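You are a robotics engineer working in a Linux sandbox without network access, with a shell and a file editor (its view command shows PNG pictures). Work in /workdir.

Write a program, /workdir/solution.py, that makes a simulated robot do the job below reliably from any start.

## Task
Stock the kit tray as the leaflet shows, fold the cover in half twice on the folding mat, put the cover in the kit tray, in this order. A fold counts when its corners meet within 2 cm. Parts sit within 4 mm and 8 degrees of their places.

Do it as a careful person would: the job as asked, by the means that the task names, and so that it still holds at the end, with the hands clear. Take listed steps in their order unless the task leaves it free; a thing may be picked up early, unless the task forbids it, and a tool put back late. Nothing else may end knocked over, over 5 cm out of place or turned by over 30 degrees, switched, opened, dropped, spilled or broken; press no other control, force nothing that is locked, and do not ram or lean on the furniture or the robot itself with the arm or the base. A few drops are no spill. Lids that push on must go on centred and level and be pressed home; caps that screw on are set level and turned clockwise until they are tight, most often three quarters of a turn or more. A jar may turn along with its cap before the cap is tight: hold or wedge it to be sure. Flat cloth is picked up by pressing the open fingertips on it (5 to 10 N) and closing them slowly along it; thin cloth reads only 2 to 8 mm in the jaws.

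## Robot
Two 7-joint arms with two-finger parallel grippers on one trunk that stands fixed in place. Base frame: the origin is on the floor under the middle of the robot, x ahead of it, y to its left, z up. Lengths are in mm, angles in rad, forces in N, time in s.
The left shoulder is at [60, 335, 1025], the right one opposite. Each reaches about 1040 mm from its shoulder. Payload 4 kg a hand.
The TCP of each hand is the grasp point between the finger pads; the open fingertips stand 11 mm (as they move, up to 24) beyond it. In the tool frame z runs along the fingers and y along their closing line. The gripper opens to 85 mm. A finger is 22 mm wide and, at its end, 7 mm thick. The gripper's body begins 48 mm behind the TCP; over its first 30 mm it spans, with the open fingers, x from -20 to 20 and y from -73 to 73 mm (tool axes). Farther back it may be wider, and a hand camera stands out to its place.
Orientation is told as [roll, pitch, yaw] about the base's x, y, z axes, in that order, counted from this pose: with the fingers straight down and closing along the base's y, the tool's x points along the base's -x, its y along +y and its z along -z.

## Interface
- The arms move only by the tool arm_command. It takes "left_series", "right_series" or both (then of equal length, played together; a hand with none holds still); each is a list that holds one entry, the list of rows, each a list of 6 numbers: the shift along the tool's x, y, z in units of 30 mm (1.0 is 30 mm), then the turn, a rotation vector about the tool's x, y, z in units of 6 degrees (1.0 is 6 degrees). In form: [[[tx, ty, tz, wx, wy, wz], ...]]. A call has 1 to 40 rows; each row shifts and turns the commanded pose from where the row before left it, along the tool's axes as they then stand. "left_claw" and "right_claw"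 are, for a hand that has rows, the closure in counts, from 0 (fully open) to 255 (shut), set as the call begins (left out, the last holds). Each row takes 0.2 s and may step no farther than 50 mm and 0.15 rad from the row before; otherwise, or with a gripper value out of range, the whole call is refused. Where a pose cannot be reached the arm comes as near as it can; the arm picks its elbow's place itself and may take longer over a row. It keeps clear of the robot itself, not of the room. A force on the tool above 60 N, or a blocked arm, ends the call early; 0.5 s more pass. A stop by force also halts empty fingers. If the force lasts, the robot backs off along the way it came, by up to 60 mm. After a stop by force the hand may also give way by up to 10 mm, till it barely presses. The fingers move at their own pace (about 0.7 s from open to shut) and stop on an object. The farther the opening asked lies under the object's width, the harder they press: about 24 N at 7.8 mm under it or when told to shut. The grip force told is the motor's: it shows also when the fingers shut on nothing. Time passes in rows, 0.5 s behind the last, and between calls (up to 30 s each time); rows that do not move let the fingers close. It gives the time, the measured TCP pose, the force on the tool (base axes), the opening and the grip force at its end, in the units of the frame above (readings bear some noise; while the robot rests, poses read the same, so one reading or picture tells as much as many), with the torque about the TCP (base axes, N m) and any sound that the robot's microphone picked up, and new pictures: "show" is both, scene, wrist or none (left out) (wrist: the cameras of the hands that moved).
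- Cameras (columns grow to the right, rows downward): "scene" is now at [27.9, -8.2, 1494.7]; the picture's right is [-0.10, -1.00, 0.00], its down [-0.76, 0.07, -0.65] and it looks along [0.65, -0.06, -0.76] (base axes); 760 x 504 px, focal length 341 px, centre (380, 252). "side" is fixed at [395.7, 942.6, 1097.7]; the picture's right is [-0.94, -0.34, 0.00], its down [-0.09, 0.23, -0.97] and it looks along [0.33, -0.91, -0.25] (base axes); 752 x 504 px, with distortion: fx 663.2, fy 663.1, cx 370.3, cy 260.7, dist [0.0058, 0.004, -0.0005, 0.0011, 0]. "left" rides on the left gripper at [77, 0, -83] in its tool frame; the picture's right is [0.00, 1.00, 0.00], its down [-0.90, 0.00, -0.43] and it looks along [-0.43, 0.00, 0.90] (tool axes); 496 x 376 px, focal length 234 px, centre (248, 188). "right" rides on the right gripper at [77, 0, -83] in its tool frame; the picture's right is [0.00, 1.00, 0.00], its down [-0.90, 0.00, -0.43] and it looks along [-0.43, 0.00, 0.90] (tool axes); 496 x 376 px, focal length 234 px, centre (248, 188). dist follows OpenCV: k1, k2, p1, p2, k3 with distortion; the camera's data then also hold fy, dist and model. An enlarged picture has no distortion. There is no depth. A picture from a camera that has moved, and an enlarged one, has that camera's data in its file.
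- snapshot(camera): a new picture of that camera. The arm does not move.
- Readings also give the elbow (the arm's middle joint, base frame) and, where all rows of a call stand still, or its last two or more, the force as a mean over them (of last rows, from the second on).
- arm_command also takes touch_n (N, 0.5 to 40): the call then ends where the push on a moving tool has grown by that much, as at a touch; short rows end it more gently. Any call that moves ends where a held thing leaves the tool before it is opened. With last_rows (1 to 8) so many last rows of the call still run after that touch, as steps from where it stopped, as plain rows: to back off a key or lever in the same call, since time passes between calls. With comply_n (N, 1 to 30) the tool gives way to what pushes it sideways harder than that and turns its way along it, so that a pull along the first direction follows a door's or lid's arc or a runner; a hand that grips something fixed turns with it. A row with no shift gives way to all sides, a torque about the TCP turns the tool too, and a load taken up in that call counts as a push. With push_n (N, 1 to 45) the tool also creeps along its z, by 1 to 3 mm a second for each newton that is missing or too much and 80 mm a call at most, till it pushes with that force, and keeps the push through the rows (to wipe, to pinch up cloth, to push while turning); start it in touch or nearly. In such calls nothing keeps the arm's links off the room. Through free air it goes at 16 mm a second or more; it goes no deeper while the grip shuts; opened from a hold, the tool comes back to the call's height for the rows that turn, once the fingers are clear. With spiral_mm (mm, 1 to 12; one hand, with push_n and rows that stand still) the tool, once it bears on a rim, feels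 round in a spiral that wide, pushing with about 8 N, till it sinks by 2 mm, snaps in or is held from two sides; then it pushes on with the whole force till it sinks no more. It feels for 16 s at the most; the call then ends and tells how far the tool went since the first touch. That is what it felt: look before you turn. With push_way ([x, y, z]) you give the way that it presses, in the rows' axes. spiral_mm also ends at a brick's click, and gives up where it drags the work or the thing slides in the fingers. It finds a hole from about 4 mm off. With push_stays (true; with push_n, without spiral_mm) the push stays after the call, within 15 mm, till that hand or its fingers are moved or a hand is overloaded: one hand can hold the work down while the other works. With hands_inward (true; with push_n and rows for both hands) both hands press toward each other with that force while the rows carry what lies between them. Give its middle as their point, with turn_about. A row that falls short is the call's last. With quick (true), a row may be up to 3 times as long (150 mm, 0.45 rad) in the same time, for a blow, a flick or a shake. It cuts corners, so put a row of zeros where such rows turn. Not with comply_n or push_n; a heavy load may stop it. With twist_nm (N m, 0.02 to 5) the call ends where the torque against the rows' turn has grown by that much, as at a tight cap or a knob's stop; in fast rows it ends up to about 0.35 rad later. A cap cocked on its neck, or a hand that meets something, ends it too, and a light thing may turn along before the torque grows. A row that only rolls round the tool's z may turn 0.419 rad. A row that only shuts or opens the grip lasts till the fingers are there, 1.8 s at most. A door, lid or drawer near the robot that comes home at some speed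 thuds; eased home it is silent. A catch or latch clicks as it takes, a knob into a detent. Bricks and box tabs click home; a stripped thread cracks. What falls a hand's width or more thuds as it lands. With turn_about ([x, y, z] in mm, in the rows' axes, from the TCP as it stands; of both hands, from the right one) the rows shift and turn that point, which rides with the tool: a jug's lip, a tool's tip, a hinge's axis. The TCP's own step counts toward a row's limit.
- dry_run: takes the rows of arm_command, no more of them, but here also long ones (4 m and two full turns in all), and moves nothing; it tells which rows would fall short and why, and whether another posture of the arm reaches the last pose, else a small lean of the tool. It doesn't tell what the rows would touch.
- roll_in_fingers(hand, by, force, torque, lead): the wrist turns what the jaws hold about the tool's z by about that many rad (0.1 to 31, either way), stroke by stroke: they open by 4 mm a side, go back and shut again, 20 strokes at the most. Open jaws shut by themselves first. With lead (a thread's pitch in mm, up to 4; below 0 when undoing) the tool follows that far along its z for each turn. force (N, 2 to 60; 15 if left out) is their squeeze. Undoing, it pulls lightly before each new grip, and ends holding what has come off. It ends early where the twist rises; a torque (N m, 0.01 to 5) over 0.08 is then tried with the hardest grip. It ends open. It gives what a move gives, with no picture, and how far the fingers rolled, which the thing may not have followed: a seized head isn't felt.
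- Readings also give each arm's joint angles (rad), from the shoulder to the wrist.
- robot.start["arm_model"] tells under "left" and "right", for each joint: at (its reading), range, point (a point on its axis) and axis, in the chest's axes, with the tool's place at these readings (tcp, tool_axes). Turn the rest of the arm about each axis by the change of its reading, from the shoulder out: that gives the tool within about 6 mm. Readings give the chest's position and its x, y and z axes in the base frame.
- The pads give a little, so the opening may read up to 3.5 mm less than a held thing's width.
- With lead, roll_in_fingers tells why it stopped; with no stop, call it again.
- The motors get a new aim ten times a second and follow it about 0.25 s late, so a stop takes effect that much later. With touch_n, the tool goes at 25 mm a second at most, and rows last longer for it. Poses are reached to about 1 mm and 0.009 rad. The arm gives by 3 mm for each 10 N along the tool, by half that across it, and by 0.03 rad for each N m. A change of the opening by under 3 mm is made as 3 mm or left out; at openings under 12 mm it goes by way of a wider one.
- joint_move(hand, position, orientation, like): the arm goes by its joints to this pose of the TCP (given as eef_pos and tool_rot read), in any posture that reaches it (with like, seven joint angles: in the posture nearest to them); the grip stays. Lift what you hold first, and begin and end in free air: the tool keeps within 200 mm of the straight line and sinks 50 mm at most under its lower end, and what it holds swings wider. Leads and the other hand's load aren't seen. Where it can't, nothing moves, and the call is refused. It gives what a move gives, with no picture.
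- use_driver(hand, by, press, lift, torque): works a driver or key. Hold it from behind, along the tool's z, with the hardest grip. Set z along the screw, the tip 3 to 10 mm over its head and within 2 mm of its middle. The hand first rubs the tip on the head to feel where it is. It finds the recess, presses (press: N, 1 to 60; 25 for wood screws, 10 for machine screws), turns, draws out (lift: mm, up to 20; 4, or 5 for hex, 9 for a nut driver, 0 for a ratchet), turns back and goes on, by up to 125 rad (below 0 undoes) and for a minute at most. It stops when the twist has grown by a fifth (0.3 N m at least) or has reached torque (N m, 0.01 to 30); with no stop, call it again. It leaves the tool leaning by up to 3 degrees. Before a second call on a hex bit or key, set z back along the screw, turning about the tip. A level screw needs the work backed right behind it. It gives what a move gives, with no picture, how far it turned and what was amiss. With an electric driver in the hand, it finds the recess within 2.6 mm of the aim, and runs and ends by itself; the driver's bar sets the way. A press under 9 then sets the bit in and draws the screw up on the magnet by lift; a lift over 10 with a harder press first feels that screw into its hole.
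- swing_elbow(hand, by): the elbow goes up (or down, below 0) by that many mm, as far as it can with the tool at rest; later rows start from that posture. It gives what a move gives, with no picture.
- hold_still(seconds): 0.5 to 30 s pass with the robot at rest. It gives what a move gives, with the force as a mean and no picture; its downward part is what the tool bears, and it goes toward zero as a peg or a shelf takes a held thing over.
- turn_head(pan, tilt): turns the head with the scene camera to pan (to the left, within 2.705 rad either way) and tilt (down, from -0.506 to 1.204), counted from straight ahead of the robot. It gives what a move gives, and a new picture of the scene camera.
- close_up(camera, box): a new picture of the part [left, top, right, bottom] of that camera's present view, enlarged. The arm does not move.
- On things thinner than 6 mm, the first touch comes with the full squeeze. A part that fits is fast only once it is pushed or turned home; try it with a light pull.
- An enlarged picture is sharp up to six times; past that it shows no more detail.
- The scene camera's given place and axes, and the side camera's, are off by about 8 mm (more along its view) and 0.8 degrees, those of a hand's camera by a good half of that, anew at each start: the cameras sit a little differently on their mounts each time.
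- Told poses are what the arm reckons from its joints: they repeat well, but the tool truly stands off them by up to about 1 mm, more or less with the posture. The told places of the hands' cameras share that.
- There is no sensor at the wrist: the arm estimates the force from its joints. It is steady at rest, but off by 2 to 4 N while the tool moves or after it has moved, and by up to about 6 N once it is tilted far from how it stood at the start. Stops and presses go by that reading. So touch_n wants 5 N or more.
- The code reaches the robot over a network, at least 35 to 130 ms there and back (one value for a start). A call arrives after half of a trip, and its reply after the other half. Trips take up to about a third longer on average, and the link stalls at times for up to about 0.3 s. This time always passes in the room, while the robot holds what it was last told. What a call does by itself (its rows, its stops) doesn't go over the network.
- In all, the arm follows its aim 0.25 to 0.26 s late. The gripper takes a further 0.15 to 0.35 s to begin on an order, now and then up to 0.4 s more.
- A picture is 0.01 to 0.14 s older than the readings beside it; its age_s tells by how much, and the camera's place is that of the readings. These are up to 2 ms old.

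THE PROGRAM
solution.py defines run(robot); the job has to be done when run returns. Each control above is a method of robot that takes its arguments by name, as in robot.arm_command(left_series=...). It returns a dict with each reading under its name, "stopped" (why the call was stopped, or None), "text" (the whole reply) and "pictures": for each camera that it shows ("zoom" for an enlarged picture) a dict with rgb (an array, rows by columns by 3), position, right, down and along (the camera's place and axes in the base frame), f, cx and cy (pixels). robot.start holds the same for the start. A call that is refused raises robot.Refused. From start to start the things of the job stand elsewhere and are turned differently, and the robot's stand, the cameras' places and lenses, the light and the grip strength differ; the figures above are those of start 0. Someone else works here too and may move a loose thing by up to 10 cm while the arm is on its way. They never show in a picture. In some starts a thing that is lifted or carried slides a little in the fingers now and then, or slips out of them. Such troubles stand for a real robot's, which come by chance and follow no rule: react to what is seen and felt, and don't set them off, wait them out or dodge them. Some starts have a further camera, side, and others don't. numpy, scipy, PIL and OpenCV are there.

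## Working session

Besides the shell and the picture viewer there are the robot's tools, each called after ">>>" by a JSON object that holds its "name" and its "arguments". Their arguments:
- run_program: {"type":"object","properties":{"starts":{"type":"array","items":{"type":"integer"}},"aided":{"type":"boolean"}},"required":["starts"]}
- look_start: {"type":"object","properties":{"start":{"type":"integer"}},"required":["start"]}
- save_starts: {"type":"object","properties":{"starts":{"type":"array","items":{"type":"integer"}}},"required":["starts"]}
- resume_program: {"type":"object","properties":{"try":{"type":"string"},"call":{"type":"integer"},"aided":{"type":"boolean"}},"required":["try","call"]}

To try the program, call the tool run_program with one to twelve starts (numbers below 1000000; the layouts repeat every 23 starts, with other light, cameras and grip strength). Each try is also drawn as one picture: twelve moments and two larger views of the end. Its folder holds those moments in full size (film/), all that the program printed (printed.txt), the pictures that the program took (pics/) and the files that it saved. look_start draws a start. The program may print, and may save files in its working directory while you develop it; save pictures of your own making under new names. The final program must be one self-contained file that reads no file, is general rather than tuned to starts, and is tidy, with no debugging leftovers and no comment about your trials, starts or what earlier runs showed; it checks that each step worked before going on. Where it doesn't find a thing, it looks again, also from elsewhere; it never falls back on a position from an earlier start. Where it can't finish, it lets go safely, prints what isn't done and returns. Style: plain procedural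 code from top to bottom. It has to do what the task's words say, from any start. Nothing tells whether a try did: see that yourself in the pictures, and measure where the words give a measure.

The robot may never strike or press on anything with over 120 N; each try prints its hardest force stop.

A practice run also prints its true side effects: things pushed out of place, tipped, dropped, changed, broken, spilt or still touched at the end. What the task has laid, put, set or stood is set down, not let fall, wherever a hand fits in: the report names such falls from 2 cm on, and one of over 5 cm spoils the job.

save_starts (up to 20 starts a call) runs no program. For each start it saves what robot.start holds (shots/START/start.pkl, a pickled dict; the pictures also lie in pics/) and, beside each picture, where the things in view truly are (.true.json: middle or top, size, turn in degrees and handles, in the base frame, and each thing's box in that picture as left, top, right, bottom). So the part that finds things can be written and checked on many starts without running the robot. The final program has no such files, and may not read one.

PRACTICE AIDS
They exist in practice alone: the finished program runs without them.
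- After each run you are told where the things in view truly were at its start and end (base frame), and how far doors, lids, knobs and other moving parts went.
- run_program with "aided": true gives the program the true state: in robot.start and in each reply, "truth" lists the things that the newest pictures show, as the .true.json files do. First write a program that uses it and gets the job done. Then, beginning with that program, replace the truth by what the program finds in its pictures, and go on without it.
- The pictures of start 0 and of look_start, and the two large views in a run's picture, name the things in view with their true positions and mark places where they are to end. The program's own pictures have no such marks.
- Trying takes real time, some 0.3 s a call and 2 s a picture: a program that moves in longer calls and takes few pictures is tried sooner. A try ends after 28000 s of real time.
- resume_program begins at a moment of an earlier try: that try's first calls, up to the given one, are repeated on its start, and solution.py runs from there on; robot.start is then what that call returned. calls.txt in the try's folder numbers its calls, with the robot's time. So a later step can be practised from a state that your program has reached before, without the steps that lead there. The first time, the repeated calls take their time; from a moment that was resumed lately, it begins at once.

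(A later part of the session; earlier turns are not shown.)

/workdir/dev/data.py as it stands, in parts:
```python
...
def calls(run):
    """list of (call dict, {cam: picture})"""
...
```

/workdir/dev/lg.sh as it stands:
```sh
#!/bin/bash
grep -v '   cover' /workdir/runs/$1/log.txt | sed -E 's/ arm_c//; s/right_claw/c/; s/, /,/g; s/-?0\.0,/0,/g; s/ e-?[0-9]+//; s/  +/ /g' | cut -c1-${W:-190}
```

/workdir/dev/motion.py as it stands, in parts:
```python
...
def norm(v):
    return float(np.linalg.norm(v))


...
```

>>> {"name": "run_program", "arguments": {"starts": [63,64,65,66,67,68,69,70,71,85], "aided": true}}

```text
start 63: the program ran to its end; ended at 767 s after 490 calls; force stops 0; side effects: none; picture: runs/047_start63/film.png
truly, at the start (base frame, mm): thread spool middle [703.0, -97.0, 773.0], turned 102.0 degrees; webbing coil middle [552.0, -57.0, 752.0], turned -15.0 degrees; piping reel middle [491.0, -150.0, 752.0], turned 32.0 degrees; webbing coil middle [617.0, -513.0, 752.0], turned -151.0 degrees; piping reel middle [561.0, -282.0, 752.0], turned -142.0 degrees; tack box middle [557.0, -380.0, 762.0], turned 46.0 degrees; cover middle [657.0, 202.0, 765.0], its own corners [[742.0, 239.0, 743.0], [683.0, 116.0, 743.0], [686.0, 157.0, 806.0], [566.0, 273.0, 743.0]], 22% lying open; folding mat top [718.0, 242.0, 742.0], turned -90.0 degrees; kit tray top [818.0, -298.0, 744.0], turned -90.0 degrees; kit tray middle [778.0, -298.0, 765.0], turned -90.0 degrees
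truly, at the end (base frame, mm): thread spool middle [660.0, -190.0, 777.0], turned 105.0 degrees; webbing coil middle [661.0, -261.0, 756.0], turned -54.0 degrees; piping reel middle [491.0, -150.0, 752.0], turned 32.0 degrees; webbing coil middle [568.0, -258.0, 752.0], turned -172.0 degrees; piping reel middle [661.0, -334.0, 756.0], turned -147.0 degrees; tack box middle [557.0, -380.0, 762.0], turned 46.0 degrees; cover middle [808.0, -290.0, 748.0], its own corners [[722.0, -197.0, 746.0], [724.0, -200.0, 748.0], [719.0, -201.0, 763.0], [723.0, -194.0, 745.0]], 24% lying open; folding mat top [718.0, 242.0, 742.0], turned -90.0 degrees; kit tray top [818.0, -298.0, 744.0], turned -90.0 degrees; kit tray middle [778.0, -298.0, 765.0], turned -90.0 degrees; leaflet middle [1053.0, -286.0, 873.0], turned -89.0 degrees
not done the coil could not be put into the tray
stowed True

start 64: the program ran to its end; ended at 831 s after 529 calls; force stops 0; side effects: none; picture: runs/047_start64/film.png
truly, at the start (base frame, mm): thread spool middle [522.0, -617.0, 773.0], turned -85.0 degrees; webbing coil middle [572.0, -318.0, 752.0], turned 177.0 degrees; piping reel middle [636.0, -146.0, 752.0], turned 65.0 degrees; webbing coil middle [539.0, -418.0, 752.0], turned -95.0 degrees; piping reel middle [552.0, -188.0, 752.0], turned -133.0 degrees; tack box middle [583.0, -569.0, 762.0], turned 6.0 degrees; cover middle [710.0, 241.0, 763.0], its own corners [[789.0, 286.0, 743.0], [768.0, 154.0, 743.0], [721.0, 215.0, 794.0], [613.0, 304.0, 743.0]], 22% lying open; kit tray top [818.0, -348.0, 744.0], turned -90.0 degrees
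truly, at the end (base frame, mm): thread spool middle [674.0, -419.0, 777.0], turned -81.0 degrees; webbing coil middle [692.0, -490.0, 756.0], turned -170.0 degrees; piping reel middle [707.0, -562.0, 756.0], turned 57.0 degrees; webbing coil middle [691.0, -490.0, 781.0], turned -27.0 degrees; piping reel middle [570.0, -98.0, 752.0], turned -125.0 degrees; tack box middle [583.0, -569.0, 762.0], turned 6.0 degrees; cover middle [841.0, -488.0, 750.0], its own corners [[741.0, -400.0, 748.0], [738.0, -404.0, 748.0], [758.0, -416.0, 756.0], [737.0, -417.0, 745.0]], 25% lying open; folding mat top [718.0, 192.0, 742.0], turned -90.0 degrees; kit tray top [853.0, -492.0, 744.0], turned -78.0 degrees; kit tray middle [814.0, -500.0, 765.0], turned -78.0 degrees; leaflet middle [1077.0, -398.0, 873.0], turned -84.0 degrees
not done the reel could not be put into the tray
stowed True

start 65: the program ran to its end; ended at 732 s after 516 calls; force stops 0; side effects: none; picture: runs/047_start65/film.png
truly, at the start (base frame, mm): thread spool middle [532.0, -356.0, 773.0], turned -96.0 degrees; webbing coil middle [549.0, -123.0, 752.0], turned -146.0 degrees; piping reel middle [646.0, -127.0, 752.0], turned -113.0 degrees; webbing coil middle [556.0, -447.0, 752.0], turned -123.0 degrees; piping reel middle [567.0, -277.0, 752.0], turned 76.0 degrees; tack box middle [631.0, -605.0, 762.0], turned -105.0 degrees; cover middle [651.0, 284.0, 764.0], its own corners [[749.0, 307.0, 744.0], [680.0, 189.0, 743.0], [662.0, 245.0, 802.0], [578.0, 375.0, 743.0]], 25% lying open; folding mat top [718.0, 192.0, 742.0], turned -90.0 degrees; kit tray top [818.0, -348.0, 744.0], turned -90.0 degrees; kit tray middle [778.0, -348.0, 765.0], turned -90.0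 degrees
truly, at the end (base frame, mm): thread spool middle [672.0, -380.0, 777.0], turned -100.0 degrees; webbing coil middle [688.0, -449.0, 781.0], turned -20.0 degrees; piping reel middle [703.0, -520.0, 781.0], turned 83.0 degrees; webbing coil middle [687.0, -449.0, 756.0], turned -116.0 degrees; piping reel middle [703.0, -519.0, 756.0], turned 84.0 degrees; tack box middle [601.0, -548.0, 755.0], turned -165.0 degrees; cover middle [796.0, 169.0, 744.0], its own corners [[696.0, 422.0, 748.0], [574.0, 26.0, 754.0], [844.0, -5.0, 768.0], [1019.0, 306.0, 756.0]], 95% lying open; folding mat top [718.0, 192.0, 742.0], turned -90.0 degrees; kit tray top [849.0, -450.0, 744.0], turned -77.0 degrees
not done the box could not be put into the tray
not done the cover could not be spread out

start 66: the program ran to its end; ended at 743 s after 456 calls; force stops 0; side effects: none; picture: runs/047_start66/film.png
truly, at the start (base frame, mm): thread spool middle [569.0, -408.0, 773.0], turned -30.0 degrees; webbing coil middle [547.0, -51.0, 752.0], turned -69.0 degrees; piping reel middle [668.0, -39.0, 752.0], turned 165.0 degrees; webbing coil middle [703.0, -496.0, 752.0], turned -110.0 degrees; piping reel middle [531.0, -322.0, 752.0], turned 84.0 degrees; tack box middle [530.0, -502.0, 762.0], turned -10.0 degrees; cover middle [678.0, 377.0, 765.0], its own corners [[758.0, 426.0, 743.0], [731.0, 289.0, 743.0], [718.0, 347.0, 799.0], [596.0, 438.0, 743.0]], 24% lying open; kit tray top [818.0, -248.0, 744.0], turned -90.0 degrees; kit tray middle [778.0, -248.0, 765.0], turned -90.0 degrees
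truly, at the end (base frame, mm): thread spool middle [624.0, -203.0, 777.0], turned -109.0 degrees; webbing coil middle [637.0, -271.0, 781.0], turned -59.0 degrees; piping reel middle [703.0, -215.0, 769.0], turned 103.0 degrees; webbing coil middle [637.0, -271.0, 756.0], turned -106.0 degrees; piping reel middle [649.0, -343.0, 756.0], turned 87.0 degrees; tack box middle [660.0, -415.0, 766.0], turned -81.0 degrees; cover middle [804.0, -270.0, 749.0], its own corners [[721.0, -179.0, 751.0], [720.0, -177.0, 745.0], [727.0, -161.0, 750.0], [726.0, -163.0, 751.0]], 25% lying open; folding mat top [718.0, 292.0, 742.0], turned -90.0 degrees; kit tray top [798.0, -281.0, 744.0], turned -80.0 degrees; kit tray middle [759.0, -288.0, 765.0], turned -80.0 degrees
stowed True

start 67: the program ran to its end; ended at 1067 s after 627 calls; force stops 0; side effects: none; picture: runs/047_start67/film.png
truly, at the start (base frame, mm): thread spool middle [607.0, -534.0, 773.0], turned -93.0 degrees; webbing coil middle [640.0, -23.0, 752.0], turned 90.0 degrees; piping reel middle [565.0, -142.0, 752.0], turned -94.0 degrees; webbing coil middle [557.0, -305.0, 752.0], turned 178.0 degrees; piping reel middle [534.0, -221.0, 752.0], turned -144.0 degrees; tack box middle [603.0, -450.0, 762.0], turned 177.0 degrees; cover middle [674.0, 373.0, 763.0], its own corners [[758.0, 374.0, 743.0], [680.0, 270.0, 743.0], [698.0, 325.0, 791.0], [619.0, 486.0, 743.0]], 22% lying open; folding mat top [718.0, 292.0, 742.0], turned -90.0 degrees; kit tray top [818.0, -248.0, 744.0], turned -90.0 degrees; kit tray middle [778.0, -248.0, 765.0], turned -90.0 degrees
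truly, at the end (base frame, mm): thread spool middle [654.0, -136.0, 777.0], turned -121.0 degrees; webbing coil middle [654.0, -208.0, 781.0], turned 91.0 degrees; piping reel middle [653.0, -282.0, 756.0], turned -101.0 degrees; webbing coil middle [653.0, -208.0, 756.0], turned 37.0 degrees; piping reel middle [652.0, -281.0, 781.0], turned -82.0 degrees; tack box middle [652.0, -353.0, 766.0], turned 89.0 degrees; cover middle [526.0, 292.0, 735.0], its own corners [[476.0, 495.0, 695.0], [482.0, 82.0, 720.0], [497.0, 89.0, 685.0], [495.0, 502.0, 699.0]], 39% lying open; folding mat top [718.0, 292.0, 742.0], turned -90.0 degrees; kit tray top [811.0, -248.0, 744.0], turned -91.0 degrees; kit tray middle [771.0, -247.0, 765.0], turned -91.0 degrees
fold failed
fold failed

start 68: the program ran to its end; ended at 971 s after 618 calls; force stops 0; side effects: none; picture: runs/047_start68/film.png
truly, at the start (base frame, mm): thread spool middle [567.0, -275.0, 773.0], turned 21.0 degrees; webbing coil middle [551.0, -33.0, 752.0], turned 70.0 degrees; piping reel middle [665.0, -86.0, 752.0], turned -61.0 degrees; webbing coil middle [634.0, -544.0, 752.0], turned 144.0 degrees; piping reel middle [546.0, -157.0, 752.0], turned -21.0 degrees; tack box middle [566.0, -438.0, 762.0], turned 15.0 degrees; cover middle [696.0, 297.0, 763.0], its own corners [[796.0, 290.0, 743.0], [695.0, 198.0, 743.0], [711.0, 261.0, 785.0], [674.0, 392.0, 743.0]], 27% lying open; folding mat top [718.0, 242.0, 742.0], turned -90.0 degrees; kit tray top [818.0, -298.0, 744.0], turned -90.0 degrees; kit tray middle [778.0, -298.0, 765.0], turned -90.0 degrees
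truly, at the end (base frame, mm): thread spool middle [630.0, -254.0, 777.0], turned -30.0 degrees; webbing coil middle [646.0, -324.0, 781.0], turned 76.0 degrees; piping reel middle [744.0, -324.0, 769.0], turned 112.0 degrees; webbing coil middle [645.0, -324.0, 756.0], turned 150.0 degrees; piping reel middle [658.0, -396.0, 756.0], turned -47.0 degrees; tack box middle [566.0, -438.0, 762.0], turned 15.0 degrees; cover middle [820.0, -322.0, 752.0], its own corners [[738.0, -227.0, 745.0], [756.0, -250.0, 753.0], [733.0, -222.0, 745.0], [770.0, -218.0, 748.0]], 22% lying open; folding mat top [718.0, 242.0, 742.0], turned -90.0 degrees; kit tray top [807.0, -330.0, 744.0], turned -79.0 degrees; kit tray middle [768.0, -338.0, 765.0], turned -79.0 degrees
not done the reel could not be put into the tray
stowed False

start 69: the program ran to its end; ended at 542 s after 329 calls; force stops 0; side effects: none; picture: runs/047_start69/film.png
truly, at the start (base frame, mm): thread spool middle [547.0, -353.0, 773.0], turned 141.0 degrees; webbing coil middle [675.0, -124.0, 752.0], turned -157.0 degrees; piping reel middle [575.0, -138.0, 752.0], turned -118.0 degrees; webbing coil middle [545.0, -474.0, 752.0], turned -28.0 degrees; piping reel middle [551.0, -230.0, 752.0], turned 92.0 degrees; tack box middle [592.0, -597.0, 762.0], turned 103.0 degrees; cover middle [692.0, 199.0, 764.0], its own corners [[776.0, 234.0, 743.0], [728.0, 108.0, 743.0], [747.0, 175.0, 790.0], [626.0, 341.0, 748.0]], 23% lying open; kit tray top [818.0, -348.0, 744.0], turned -90.0 degrees; kit tray middle [778.0, -348.0, 765.0], turned -90.0 degrees
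truly, at the end (base frame, mm): thread spool middle [660.0, -240.0, 777.0], turned 149.0 degrees; webbing coil middle [661.0, -311.0, 781.0], turned -154.0 degrees; piping reel middle [660.0, -383.0, 781.0], turned -115.0 degrees; webbing coil middle [661.0, -312.0, 756.0], turned 103.0 degrees; piping reel middle [659.0, -383.0, 756.0], turned 86.0 degrees; tack box middle [661.0, -456.0, 766.0], turned 90.0 degrees; cover middle [803.0, -342.0, 748.0], its own corners [[717.0, -233.0, 754.0], [726.0, -232.0, 749.0], [726.0, -243.0, 745.0], [710.0, -266.0, 754.0]], 26% lying open; folding mat top [718.0, 192.0, 742.0], turned -90.0 degrees; kit tray top [818.0, -348.0, 744.0], turned -90.0 degrees; kit tray middle [778.0, -348.0, 765.0], turned -90.0 degrees
stowed True

start 70: the program ran to its end; ended at 1214 s after 705 calls; force stops 0; side effects: none; picture: runs/047_start70/film.png
truly, at the start (base frame, mm): thread spool middle [567.0, -433.0, 773.0], turned 112.0 degrees; webbing coil middle [657.0, -196.0, 752.0], turned 8.0 degrees; piping reel middle [560.0, -214.0, 752.0], turned -111.0 degrees; webbing coil middle [526.0, -599.0, 752.0], turned 162.0 degrees; piping reel middle [558.0, -349.0, 752.0], turned 47.0 degrees; tack box middle [632.0, -630.0, 762.0], turned 128.0 degrees; cover middle [684.0, 142.0, 766.0], its own corners [[754.0, 195.0, 743.0], [732.0, 60.0, 743.0], [674.0, 114.0, 801.0], [604.0, 206.0, 743.0]], 20% lying open; kit tray top [818.0, -398.0, 744.0], turned -90.0 degrees; kit tray middle [778.0, -398.0, 765.0], turned -90.0 degrees
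truly, at the end (base frame, mm): thread spool middle [661.0, -283.0, 777.0], turned 114.0 degrees; webbing coil middle [733.0, -163.0, 752.0], turned 9.0 degrees; piping reel middle [554.0, -430.0, 752.0], turned 130.0 degrees; webbing coil middle [662.0, -355.0, 756.0], turned 156.0 degrees; piping reel middle [657.0, -407.0, 769.0], turned 43.0 degrees; tack box middle [632.0, -630.0, 762.0], turned 128.0 degrees; cover middle [824.0, -379.0, 748.0], its own corners [[760.0, -261.0, 745.0], [760.0, -262.0, 747.0], [745.0, -282.0, 746.0], [772.0, -264.0, 745.0]], 25% lying open; folding mat top [718.0, 142.0, 742.0], turned -90.0 degrees; kit tray top [819.0, -393.0, 744.0], turned -91.0 degrees; kit tray middle [779.0, -393.0, 765.0], turned -91.0 degrees
not done the reel could not be put into the tray
stowed True

start 71: the program ran to its end; ended at 528 s after 293 calls; force stops 0; side effects: none; picture: runs/047_start71/film.png
truly, at the start (base frame, mm): thread spool middle [536.0, -335.0, 773.0], turned -91.0 degrees; webbing coil middle [626.0, -126.0, 752.0], turned -74.0 degrees; piping reel middle [550.0, -145.0, 752.0], turned -75.0 degrees; webbing coil middle [544.0, -426.0, 752.0], turned 173.0 degrees; piping reel middle [554.0, -262.0, 752.0], turned -90.0 degrees; tack box middle [650.0, -558.0, 762.0], turned -150.0 degrees; cover middle [687.0, 155.0, 764.0], its own corners [[780.0, 174.0, 743.0], [723.0, 51.0, 743.0], [677.0, 105.0, 811.0], [646.0, 234.0, 743.0]], 25% lying open; folding mat top [718.0, 192.0, 742.0], turned -90.0 degrees; kit tray top [818.0, -348.0, 744.0], turned -90.0 degrees; kit tray middle [778.0, -348.0, 765.0], turned -90.0 degrees
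truly, at the end (base frame, mm): thread spool middle [660.0, -240.0, 777.0], turned -89.0 degrees; webbing coil middle [660.0, -312.0, 781.0], turned -70.0 degrees; piping reel middle [660.0, -384.0, 756.0], turned -80.0 degrees; webbing coil middle [661.0, -312.0, 756.0], turned 168.0 degrees; piping reel middle [660.0, -384.0, 781.0], turned -88.0 degrees; tack box middle [660.0, -456.0, 766.0], turned -90.0 degrees; cover middle [807.0, -343.0, 748.0], its own corners [[711.0, -247.0, 752.0], [715.0, -256.0, 749.0], [719.0, -254.0, 745.0], [703.0, -271.0, 745.0]], 26% lying open; folding mat top [718.0, 192.0, 742.0], turned -90.0 degrees; kit tray top [818.0, -348.0, 744.0], turned -90.0 degrees; kit tray middle [778.0, -348.0, 765.0], turned -90.0 degrees; leaflet middle [1054.0, -349.0, 873.0], turned -90.0 degrees
stowed True

start 85: the program ran to its end; ended at 843 s after 467 calls; force stops 0; side effects: none; picture: runs/047_start85/film.png
truly, at the start (base frame, mm): thread spool middle [566.0, -448.0, 773.0], turned 49.0 degrees; webbing coil middle [543.0, -212.0, 752.0], turned -106.0 degrees; piping reel middle [752.0, -212.0, 752.0], turned 132.0 degrees; webbing coil middle [565.0, -528.0, 752.0], turned 67.0 degrees; piping reel middle [558.0, -320.0, 752.0], turned 136.0 degrees; tack box middle [570.0, -678.0, 762.0], turned -79.0 degrees; cover middle [656.0, 75.0, 763.0], its own corners [[756.0, 109.0, 744.0], [692.0, -17.0, 743.0], [668.0, 51.0, 795.0], [538.0, 203.0, 743.0]], 29% lying open; folding mat top [718.0, 92.0, 742.0], turned -90.0 degrees; kit tray top [818.0, -448.0, 744.0], turned -90.0 degrees; kit tray middle [778.0, -448.0, 765.0], turned -90.0 degrees
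truly, at the end (base frame, mm): thread spool middle [659.0, -341.0, 777.0], turned 51.0 degrees; webbing coil middle [543.0, -212.0, 752.0], turned -106.0 degrees; piping reel middle [553.0, -487.0, 752.0], turned 19.0 degrees; webbing coil middle [661.0, -411.0, 756.0], turned 61.0 degrees; piping reel middle [671.0, -458.0, 769.0], turned -163.0 degrees; tack box middle [570.0, -678.0, 762.0], turned -79.0 degrees; cover middle [806.0, -443.0, 748.0], its own corners [[712.0, -354.0, 747.0], [725.0, -348.0, 748.0], [722.0, -346.0, 750.0], [713.0, -348.0, 747.0]], 25% lying open; folding mat top [718.0, 92.0, 742.0], turned -90.0 degrees; kit tray top [819.0, -448.0, 744.0], turned -90.0 degrees; kit tray middle [779.0, -448.0, 765.0], turned -90.0 degrees
not done the reel could not be put into the tray
stowed True
```

```bash
cd /workdir; cat > dev/t_tray.py <<'E'
import json,sys,glob,numpy as np
for d in sorted(glob.glob('/workdir/runs/%s*'%sys.argv[1])):
    last=None;ln=0;o=[]
    for l in open(d+'/calls.jsonl'):
        c=json.loads(l)
        t=[t for t in c['truth'] or [] if 'tray' in t['name'] and 'centre' in t]
        if t:
            p=np.array(t[0]['centre'][:2])
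            if last is not None and np.linalg.norm(p-last)>3: o.append('#%d-%d %s [%s]'%(ln,c['n'],(p-last).astype(int),c['tag']))
            last=p;ln=c['n']
    print(d[-2:],*o,sep=' | ')
E
python dev/t_tray.py 047; for s in 63 64 65 66 67 68 69 70 71 85; do echo -n "$s: "; grep -h "^C DROP\|^fallen \(sp\|co\|re\|bo\)\|^C not\|held thing left" runs/047_start$s/log.txt | sed -E 's/.*held thing left.*/SLIP/; s/^fallen ([a-z]+) None.*/none/; s/^fallen ([a-z]+) .*/found/; s/C DROP //; s/C not done.*/FAIL/' | tr '\n' ' '; echo; done
```

```text
63
64 | #166-177 [  36 -152] [reel -36.0 0.0 1]
65 | #152-159 [  32 -111] [reel -36.0 25.0 0]
66 | #31-42 [-3 -7] [spool 108.0 0.0 0] | #139-146 [-16 -33] [reel -36.0 25.0 0]
67 | #290-300 [-7  1] [reel -36.0 25.0 2]
68 | #113-120 [-16 -40] [reel -36.0 0.0 0] | #437-448 [8 1] [reel -36.0 25.0 7]
69
70 | #175-182 [-1  6] [reel -36.0 0.0 1]
71
85
63: ('coil', 3) found FAIL 
64: ('coil', 1) found SLIP ('reel', 2) ('coil', 3) found found FAIL 
65: ('coil', 3) found ('reel', 4) SLIP SLIP found FAIL FAIL 
66: ('reel', 4) none none none found 
67: ('coil', 1) found found ('reel', 2) found ('reel', 4) found 
68: ('spool', 0) found ('reel', 2) none none none none found found none none found found found none FAIL 
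69: ('spool', 0) ('coil', 1) found 
70: ('reel', 2) none found found none none none none none none FAIL SLIP 
71: 
85: ('reel', 2) SLIP FAIL 
```

```bash
cd /workdir; ls dev; wc -l dev/head.py dev/motion.py dev/dbg.py dev/vision.py dev/survey.py dev/stock.py dev/rescue.py dev/cloth.py dev/fold.py dev/exp11.py; cat dev/mk.sh; cat dev/head.py dev/dbg.py dev/exp11.py
```

```text
BA007.pkl
E007.pkl
base0.py
base1.py
box.pkl
cam.py
cl.sh
cloth.py
cloth_032.py
cloth_old.py
data.py
dbg.py
exp10.py
exp11.py
exp2.py
exp3.py
exp4.py
exp5.py
exp6.py
exp7.py
exp8.py
exp9.py
exp_common.py
fold.py
fold_032.py
head.py
kin.py
lg.sh
mk.sh
mkr.py
motion.py
rescue.py
sheet.py
sl.sh
sp.sh
stock.py
survey.py
t_ba.py
t_box.py
t_box2.py
t_cal.py
t_coarse.py
t_col.py
t_corner.py
t_crop.py
t_fing.py
t_fold.py
t_fold1.py
t_fold2.py
t_fold3.py
t_mock.py
t_peg.py
t_pick.py
t_pinch.py
t_pinch2.py
t_plan.py
t_red.py
t_resc.py
t_resc2.py
t_resc3.py
t_sheet.py
t_side.py
t_tips.py
t_tray.py
vision.py
x1.py
x10.py
x11.py
x12.py
x13.py
x14.py
x15.py
x15b.py
x16.py
x17.py
x18.py
x19.py
x2.py
x20.py
x3.py
x4.py
x5.py
x6.py
x7.py
x8.py
x9.py
xc.py
   40 dev/head.py
  185 dev/motion.py
   62 dev/dbg.py
  342 dev/vision.py
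   72 dev/survey.py
  239 dev/stock.py
  217 dev/rescue.py
  360 dev/cloth.py
  260 dev/fold.py
   45 dev/exp11.py
 1822 total
#!/bin/bash
cd /workdir; cat "$@" > solution.py; python3 -m py_compile solution.py; date
"""Stock the kit tray, spread the cover, fold it twice and lay it in the tray.

Lengths are in mm, angles in rad. A hand pose is [x, y, z, yaw, lean_x, lean_y], where the lean
points the way in which the fingers tip out of the vertical. A frame on the table is [x, y, yaw].
"""
from itertools import product

import cv2
import numpy as np
from scipy.ndimage import minimum_filter1d
from scipy.optimize import least_squares
from scipy.spatial.transform import Rotation

UP = np.array([0.0, 0.0, 1.0])
HAND_DOWN = np.diag([-1.0, 1.0, -1.0])
SHOULDER = {"left": np.array([60.0, 335.0, 1025.0]), "right": np.array([60.0, -335.0, 1025.0])}
UPPER_ARM, FOREARM, WRIST_TO_TCP = 421.0, 314.4, 309.5
EASY_JOINTS = [0.0, 0.25, 0.0, 1.75, 0.0, 1.15, 0.0]
WORKSPACE = (300, -950), (1350, 800)
HANDS, CAMERAS = ("left", "right"), ("left", "right", "scene")

MAT_SIZE, MAT_TOP = np.array([420.0, 500.0]), 2.0
TRAY_SIZE, TRAY_RIM, TRAY_FLOOR = np.array([320.0, 290.0]), 27.2, 4.0
BAY, PEG_ROW, PEG_TOP, HOLE = 40.0, -118.0, 49.5, 6.0
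BAY_SIZE, BOX_LENGTH = np.array([232.0, 282.0]), 70.0
# The tray's walls, ribs and pegs in its own frame: centre x and y, half sizes, height over the table.
TRAY_BLOCKS = np.array([(x, 0, 2, 145, TRAY_RIM) for x in (-158, -78, 158)] + [(0, y, 160, 2, TRAY_RIM) for y in (-143, 143)]
                       + [(PEG_ROW, y, 38, 1.5, 18) for y in (-126, -90)] + [(PEG_ROW, y, 4, 4, PEG_TOP) for y in (108, 36, -36)])
# Width across the jaws, height, and height of the fingertips over the part's foot when it is held.
PARTS = {"spool": (37.0, 66.0, 36.0), "coil": (50.0, 24.0, 9.0), "reel": (50.0, 25.0, 9.0), "box": (30.0, 45.0, 24.0)}
# The leaflet's steps: part, its place along the row of pegs, and its foot's height over the tray's floor.
KIT = [("spool", 108.0, 0.0), ("coil", 36.0, 0.0), ("reel", -36.0, 0.0),
       ("coil", 36.0, 24.0), ("reel", -36.0, 25.0), ("box", -108.0, 0.0)]
COVER_SIZE = np.array([348.0, 414.0])
# How far the jaws open to pinch cloth from above and to clamp it from the side, and the hand's lean for the clamp.
PINCH, CLAMP, CLAMP_LEAN = 36.0, 56.0, 1.2
CHANCE = np.random.default_rng(1)

now = {}
room = {}


import time as _time, pickle as _pickle, json as _json
np.set_printoptions(precision=2, suppress=True, linewidth=220)
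_D = {'n': 0, 'truth': {}}
def LOG(*a):
    with open('log.txt', 'a') as f: print(*a, file=f)
def cover():
    return _D['truth'].get('cover')
class Spy:
    def __init__(s, robot):
        s._r = robot; s.start = robot.start; s.Refused = robot.Refused
        for t in robot.start.get('truth') or []: _D['truth'][t['name']] = t
    def __getattr__(s, name):
        def call(**kw):
            _D['n'] += 1
            r = getattr(s._r, name)(**kw)
            hs = [h for h in ('left', 'right') if h + '_series' in kw or kw.get('hand') == h]
            o = {k: (round(v, 2) if isinstance(v, float) else v) for k, v in kw.items() if not k.endswith('_series') and k != 'push_way'}
            n = [len(kw[k][0]) for k in kw if k.endswith('_series')][:1]
            (hs or name == 'close_up') and LOG('#%d' % _D['n'], r.get('t', ''), name[:5], *n, *['%s=%s' % a for a in o.items()], *['|%s %s r%s F%s w%s e%d' % (h[0], r[h + '_eef_pos'], np.round(r[h + '_tool_rot'], 2).tolist(), r[h + '_force'], r[h + '_gripper_width'], r[h + '_elbow'][1]) for h in hs if h + '_eef_pos' in r])
            if hs:
                for l in r['text'].split('\n'):
                    if not l.startswith(('t:', 'left_', 'right_', 'chest', 'head', 'left joints', 'right joints')): LOG('   !', l)
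            for t in r.get('truth') or []: _D['truth'][t['name']] = t
            _D['all'] = r.get('truth')
            if room.get('held') and r.get('truth'):
                pl, fr = measured('right')
                for t in r['truth']:
                    if t['name'].endswith(room['held']['kind']) and norm(np.array(t['centre']) - pl) < 70: LOG('      inhand', fr.T @ (np.array(t['centre']) - pl), t['centre'], 'tilt', t.get('tilt'))
            c = cover()
            if c and c['own_corners'] != _D.get('lastc'):
                _D['lastc'] = c['own_corners']
                LOG('      cover', np.array(c['own_corners']).astype(int).tolist(), c['lies_open'], c['top_z'])
            if r.get('pictures'):
                with open('calls.jsonl', 'a') as f:
                    print(_json.dumps({'n': _D['n'], 'cams': list(r['pictures']), 'truth': r.get('truth'), 'tag': _D.get('tag'), 'now': {k: v for k, v in {**now, **r}.items() if k.startswith(('left_', 'right_'))}}), file=f)
            return r
        return call
def TAG(*a):
    _D['tag'] = ' '.join(map(str, a)); LOG('==', *a)
def SHOW(robot, *hands):
    for h in hands: robot.snapshot(camera=h)
P = dict(inset=26, left=0.5, right=-4, slack=0, up=2, roll=1.45, bite=57, lay=('low', 0))
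def C(robot, tag, *cams):
    for c in cams:
        if c == 't': zoom_on(robot, 'scene', room['scene'], at_level([room['tray'][:2] + d for d in ((-130, -170), (-130, 400), (180, 400), (180, -170))], 742))
        elif c != 'none': SHOW(robot, c)
    if not cams: zoom_on(robot, 'scene', room['scene'], at_level([room['mat'][:2] + d for d in ((-300, -330), (-300, 260), (220, 260), (220, -330))], 742))
    if not cover(): return True
    o = np.array(cover()['own_corners'])
    D = np.linalg.norm(o[:, None] - o, axis=-1)[np.triu_indices(4, 1)]
    LOG('C', tag, '#%d' % _D['n'], round(opening('left'), 1), round(opening('right'), 1), o.astype(int).tolist(), np.sort(D).astype(int).tolist())
    return True

def MARK():
    if cover():
        o = np.array(cover()['own_corners']); _D['idx'] = [int(np.argmax((o - o.mean(0))[:, :2] @ w)) for w in ((-1, -1), (1, -1), (1, 1), (-1, 1))]
def DELTA(tag):
    if cover() and 'idx' in _D:
        o = np.array(cover()['own_corners'])[_D['idx']]
        LOG('C delta', tag, 'w%.1f' % opening('right'), '%d,%d' % tuple(o[0, :2]), *['%d,%d,%d' % tuple(p - o[0]) for p in o[1:]], 'gap %.0f' % np.linalg.norm(o[:, None] - o, axis=-1).max())


_carry = carry_to
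def carry_to(robot, place, yaw):
    kind = room["held"]["kind"]; key = (kind, len(room["stocked"]))
    if key in _D.setdefault('dropped', []) or _D['rng'].random() > dict(spool=0.15, box=0.7, coil=0.35, reel=0.5)[kind]:
        return _carry(robot, place, yaw)
    _D['dropped'].append(key)
    start = here("right"); origin = start[:3] + axes(start) @ room["held"]["top"]
    tops = [TRAY_FLOOR + foot + PARTS[k][1] for k, y, foot in room["stocked"] if norm(place_in_tray(y)[:2] - place[:2]) < 80]
    foot = room["table"] + max(tops + [PEG_TOP]) + 9
    a, b = holding_at(origin, foot, start[3]), holding_at(place, foot, yaw)
    f = 1 - _D['rng'].uniform(25, 130) / max(norm(a[:3] - b[:3]), 131)
    move(robot, {"right": [a, a + f * (b - a)]}, step=28)
    move(robot, {"right": b}, step=20, grip={"right": min(opening("right") + 9, 85)})
    stay(robot, ["right"], 3, grip={"right": 0})
    LOG('C DROP', key)
    return False


def run(robot):
    robot = Spy(robot); begin(robot)
    _D['rng'] = np.random.default_rng(int(abs(now['left_eef_pos'][1] * 10 + now['right_eef_pos'][2] * 10)))
    survey(robot)
    LOG('ROOM', {k: v for k, v in room.items() if k not in ('arm_model', 'scene')})
    try:
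        stock_tray(robot)
    except RuntimeError as e:
        print('not done', e); LOG('C not done', e)
    try:
        TAG('edge')
        park(robot)
        feel_edge(robot)
        room["scene"] = developed("scene", face_head(robot, room["mat"][:2] - vec(0, 100)))
        LOG('ROOM', {k: v for k, v in room.items() if k not in ('arm_model', 'scene')})
        for attempt in range(2):
            packet = fold_cover(robot)
            if packet is not None:
                break
            print('fold failed'); give_up_hold(robot)
        else:
            return
        print('stowed', stow_cover(robot, packet))
    except RuntimeError as e:
        print('not done', e); LOG('C not done', e)
```

```bash
cd /workdir; cat dev/motion.py
```

```text
def vec(*values):
    return np.array(values, float)


def norm(v):
    return float(np.linalg.norm(v))


def unit(v):
    return np.asarray(v, float) / max(norm(v), 1e-9)


def heading(angle):
    return vec(np.cos(angle), np.sin(angle))


def bearing(v):
    return float(np.arctan2(v[1], v[0]))


def wrap(angle, period=2 * np.pi):
    return (angle + period / 2) % period - period / 2


def turn(rotvec):
    return cv2.Rodrigues(np.array(rotvec, float))[0]


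def axes(pose):
    return turn([pose[5], -pose[4], 0]) @ turn([0, 0, pose[3]]) @ HAND_DOWN


def home_yaw(hand):
    return np.pi if hand == "left" else -np.pi


def measured(hand):
    return (np.array(now[hand + "_eef_pos"], float),
            Rotation.from_euler("xyz", now[hand + "_tool_rot"]).as_matrix() @ HAND_DOWN)


def here(hand):
    place, frame = measured(hand)
    lean = unit(frame[:2, 2]) * np.arccos(np.clip(-frame[2, 2], -1, 1))
    upright = turn([-lean[1], lean[0], 0]) @ frame
    last = now.get(hand + "_yaw", home_yaw(hand) - np.sign(home_yaw(hand)) * now[hand + "_joint angles"][6])
    return np.r_[place, last + wrap(bearing(-upright[:, 0]) - last), lean]


def opening(hand):
    return now[hand + "_gripper_width"]


def tip_length(width):
    return np.sqrt(57.7 ** 2 - (width / 2 - 5.2) ** 2) - 33.0


def counts(width):
    return int(np.clip(round(255 * (1 - width / 85.0)), 0, 255))


def yaw_for(hand, closing):
    return home_yaw(hand) + wrap(closing - np.pi / 2 - home_yaw(hand), np.pi)


def forearm_way(hand, wrist):
    span, along = norm(wrist - SHOULDER[hand]), unit(wrist - SHOULDER[hand])
    at_wrist = np.arccos(np.clip((span ** 2 + FOREARM ** 2 - UPPER_ARM ** 2) / (2 * span * FOREARM), -1, 1))
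    return np.cos(at_wrist) * along - np.sin(at_wrist) * unit(UP - along[2] * along)


def within_reach(hand, pose):
    fingers = axes(pose)[:, 2]
    wrist = pose[:3] - WRIST_TO_TCP * fingers
    return 300 < norm(wrist - SHOULDER[hand]) < 722 and forearm_way(hand, wrist) @ fingers > np.cos(1.8)


def reaching(hand, place, yaw, way=None, least=0.0, most=1.4, tip=0.0):
    """The least leaning pose that brings the point this far beyond the TCP to the place, or None."""
    outward = unit((place - SHOULDER[hand])[:2])
    way = outward if way is None else way * np.copysign(1, way @ outward)
    for lean in np.arange(least, most, 0.02):
        pose = np.r_[place, yaw, lean * way]
        pose[:3] -= tip * axes(pose)[:, 2]
        if within_reach(hand, pose):
            return pose
    return None


def arm_frames(hand, joints):
    model = room["arm_model"][hand]
    frame, shift, points, lines = np.eye(3), np.array(now["chest position"], float), [], []
    for point, axis, change in zip(np.array(model["point"]), model["axis"], joints - np.array(model["at"])):
        points.append(frame @ point + shift)
        lines.append(frame @ axis)
        step = turn(unit(axis) * change)
        shift, frame = shift + frame @ (point - step @ point), frame @ step
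    return frame @ model["tcp"] + shift, frame @ np.transpose(model["tool_axes"]), np.array(points), np.array(lines)


def follow(hand, joints, pose):
    for _ in range(3):
        place, frame, points, lines = arm_frames(hand, joints)
        error = np.r_[(pose[:3] - place) / 1000, Rotation.from_matrix(axes(pose) @ frame.T).as_rotvec()]
        jacobian = np.r_[np.cross(lines, place - points).T / 1000, lines.T]
        joints = joints + jacobian.T @ np.linalg.solve(jacobian @ jacobian.T + 1e-4 * np.eye(6), error)
    return joints


def elbow_sag(hand, joints):
    points = arm_frames(hand, joints)[2]
    along = unit(points[5] - points[1])
    elbow = points[3] - points[1]
    elbow -= (elbow @ along) * along
    return (unit(UP - along[2] * along) * norm(elbow) - elbow)[2], points[3]


def rows_before_elbow_strays(hand, path, raised):
    joints = np.array(now[hand + "_joint angles"], float)
    most = max(110, raised * (elbow_sag(hand, joints)[0] + 70))
    for done, pose in enumerate(path):
        joints = follow(hand, joints, pose)
        sag, elbow = elbow_sag(hand, joints)
        if sag > most or (sag > 8 and elbow[1] < room["wall"] + 120):
            return done
    return len(path)


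def note(reply):
    now.update(reply)
    now.update({hand + "_yaw": here(hand)[3] for hand in HANDS})
    return reply


def rows_along(start, path):
    place, frame, rows = start[:3], axes(start), []
    for pose in path:
        spin = Rotation.from_matrix(frame.T @ axes(pose)).as_rotvec()
        rows.append(np.r_[frame.T @ (pose[:3] - place) / 30, np.degrees(spin) / 6].tolist())
        place, frame = pose[:3], axes(pose)
    return rows


def move(robot, goals, step=42.0, rest=0, grip=None, **options):
    goals = {hand: np.atleast_2d(poses) for hand, poses in goals.items()}
    paths = {hand: [here(hand)] for hand in goals}
    for leg in range(max(len(poses) for poses in goals.values())):
        changes = {hand: poses[min(leg, len(poses) - 1)] - paths[hand][-1] for hand, poses in goals.items()}
        count = 1 + int(max(max(norm(c[:3]) / step, (abs(c[3]) + norm(c[4:])) / 0.135) for c in changes.values()))
        for hand, change in changes.items():
            paths[hand] += list(paths[hand][-1] + np.outer(np.arange(1, count + 1) / count, change))
    paths = {hand: path[1:] + [path[-1]] * rest for hand, path in paths.items()}
    options.update({hand + "_claw": counts(width) for hand, width in (grip or {}).items()})
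    raised = False
    while True:
        clear = {hand: rows_before_elbow_strays(hand, path[:40], raised) for hand, path in paths.items()}
        left = len(next(iter(paths.values())))
        count = min(clear.values())
        if not raised and count < min(left, 40):
            for hand in paths:
                if clear[hand] < min(left, 40) and elbow_sag(hand, now[hand + "_joint angles"])[0] > 3:
                    note(robot.swing_elbow(hand=hand, by=300))
            raised = True
            continue
        count = max(min([count] + [sum(abs(pose[3] - here(hand)[3]) < 2.9 for pose in path) for hand, path in paths.items()]), 1)
        series = {hand + "_series": [rows_along(here(hand), path[:count])] for hand, path in paths.items()}
        if note(robot.arm_command(**series, **options))["stopped"]:
            return False
        if any(norm(here(hand)[:3] - path[count - 1][:3]) > 15 or abs(here(hand)[3] - path[count - 1][3]) > 0.15
               for hand, path in paths.items()):
            return False
        if count == left:
            return True
        paths, raised = {hand: path[count:] for hand, path in paths.items()}, False


def stay(robot, hands, rows, grip=None, **options):
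    options.update({hand + "_claw": counts(width) for hand, width in (grip or {}).items()})
    return note(robot.arm_command(**{hand + "_series": [[[0.0] * 6] * rows] for hand in hands}, **options))


def shifted(pose, x=0.0, y=0.0, z=0.0):
    return pose + vec(x, y, z, 0, 0, 0)
```

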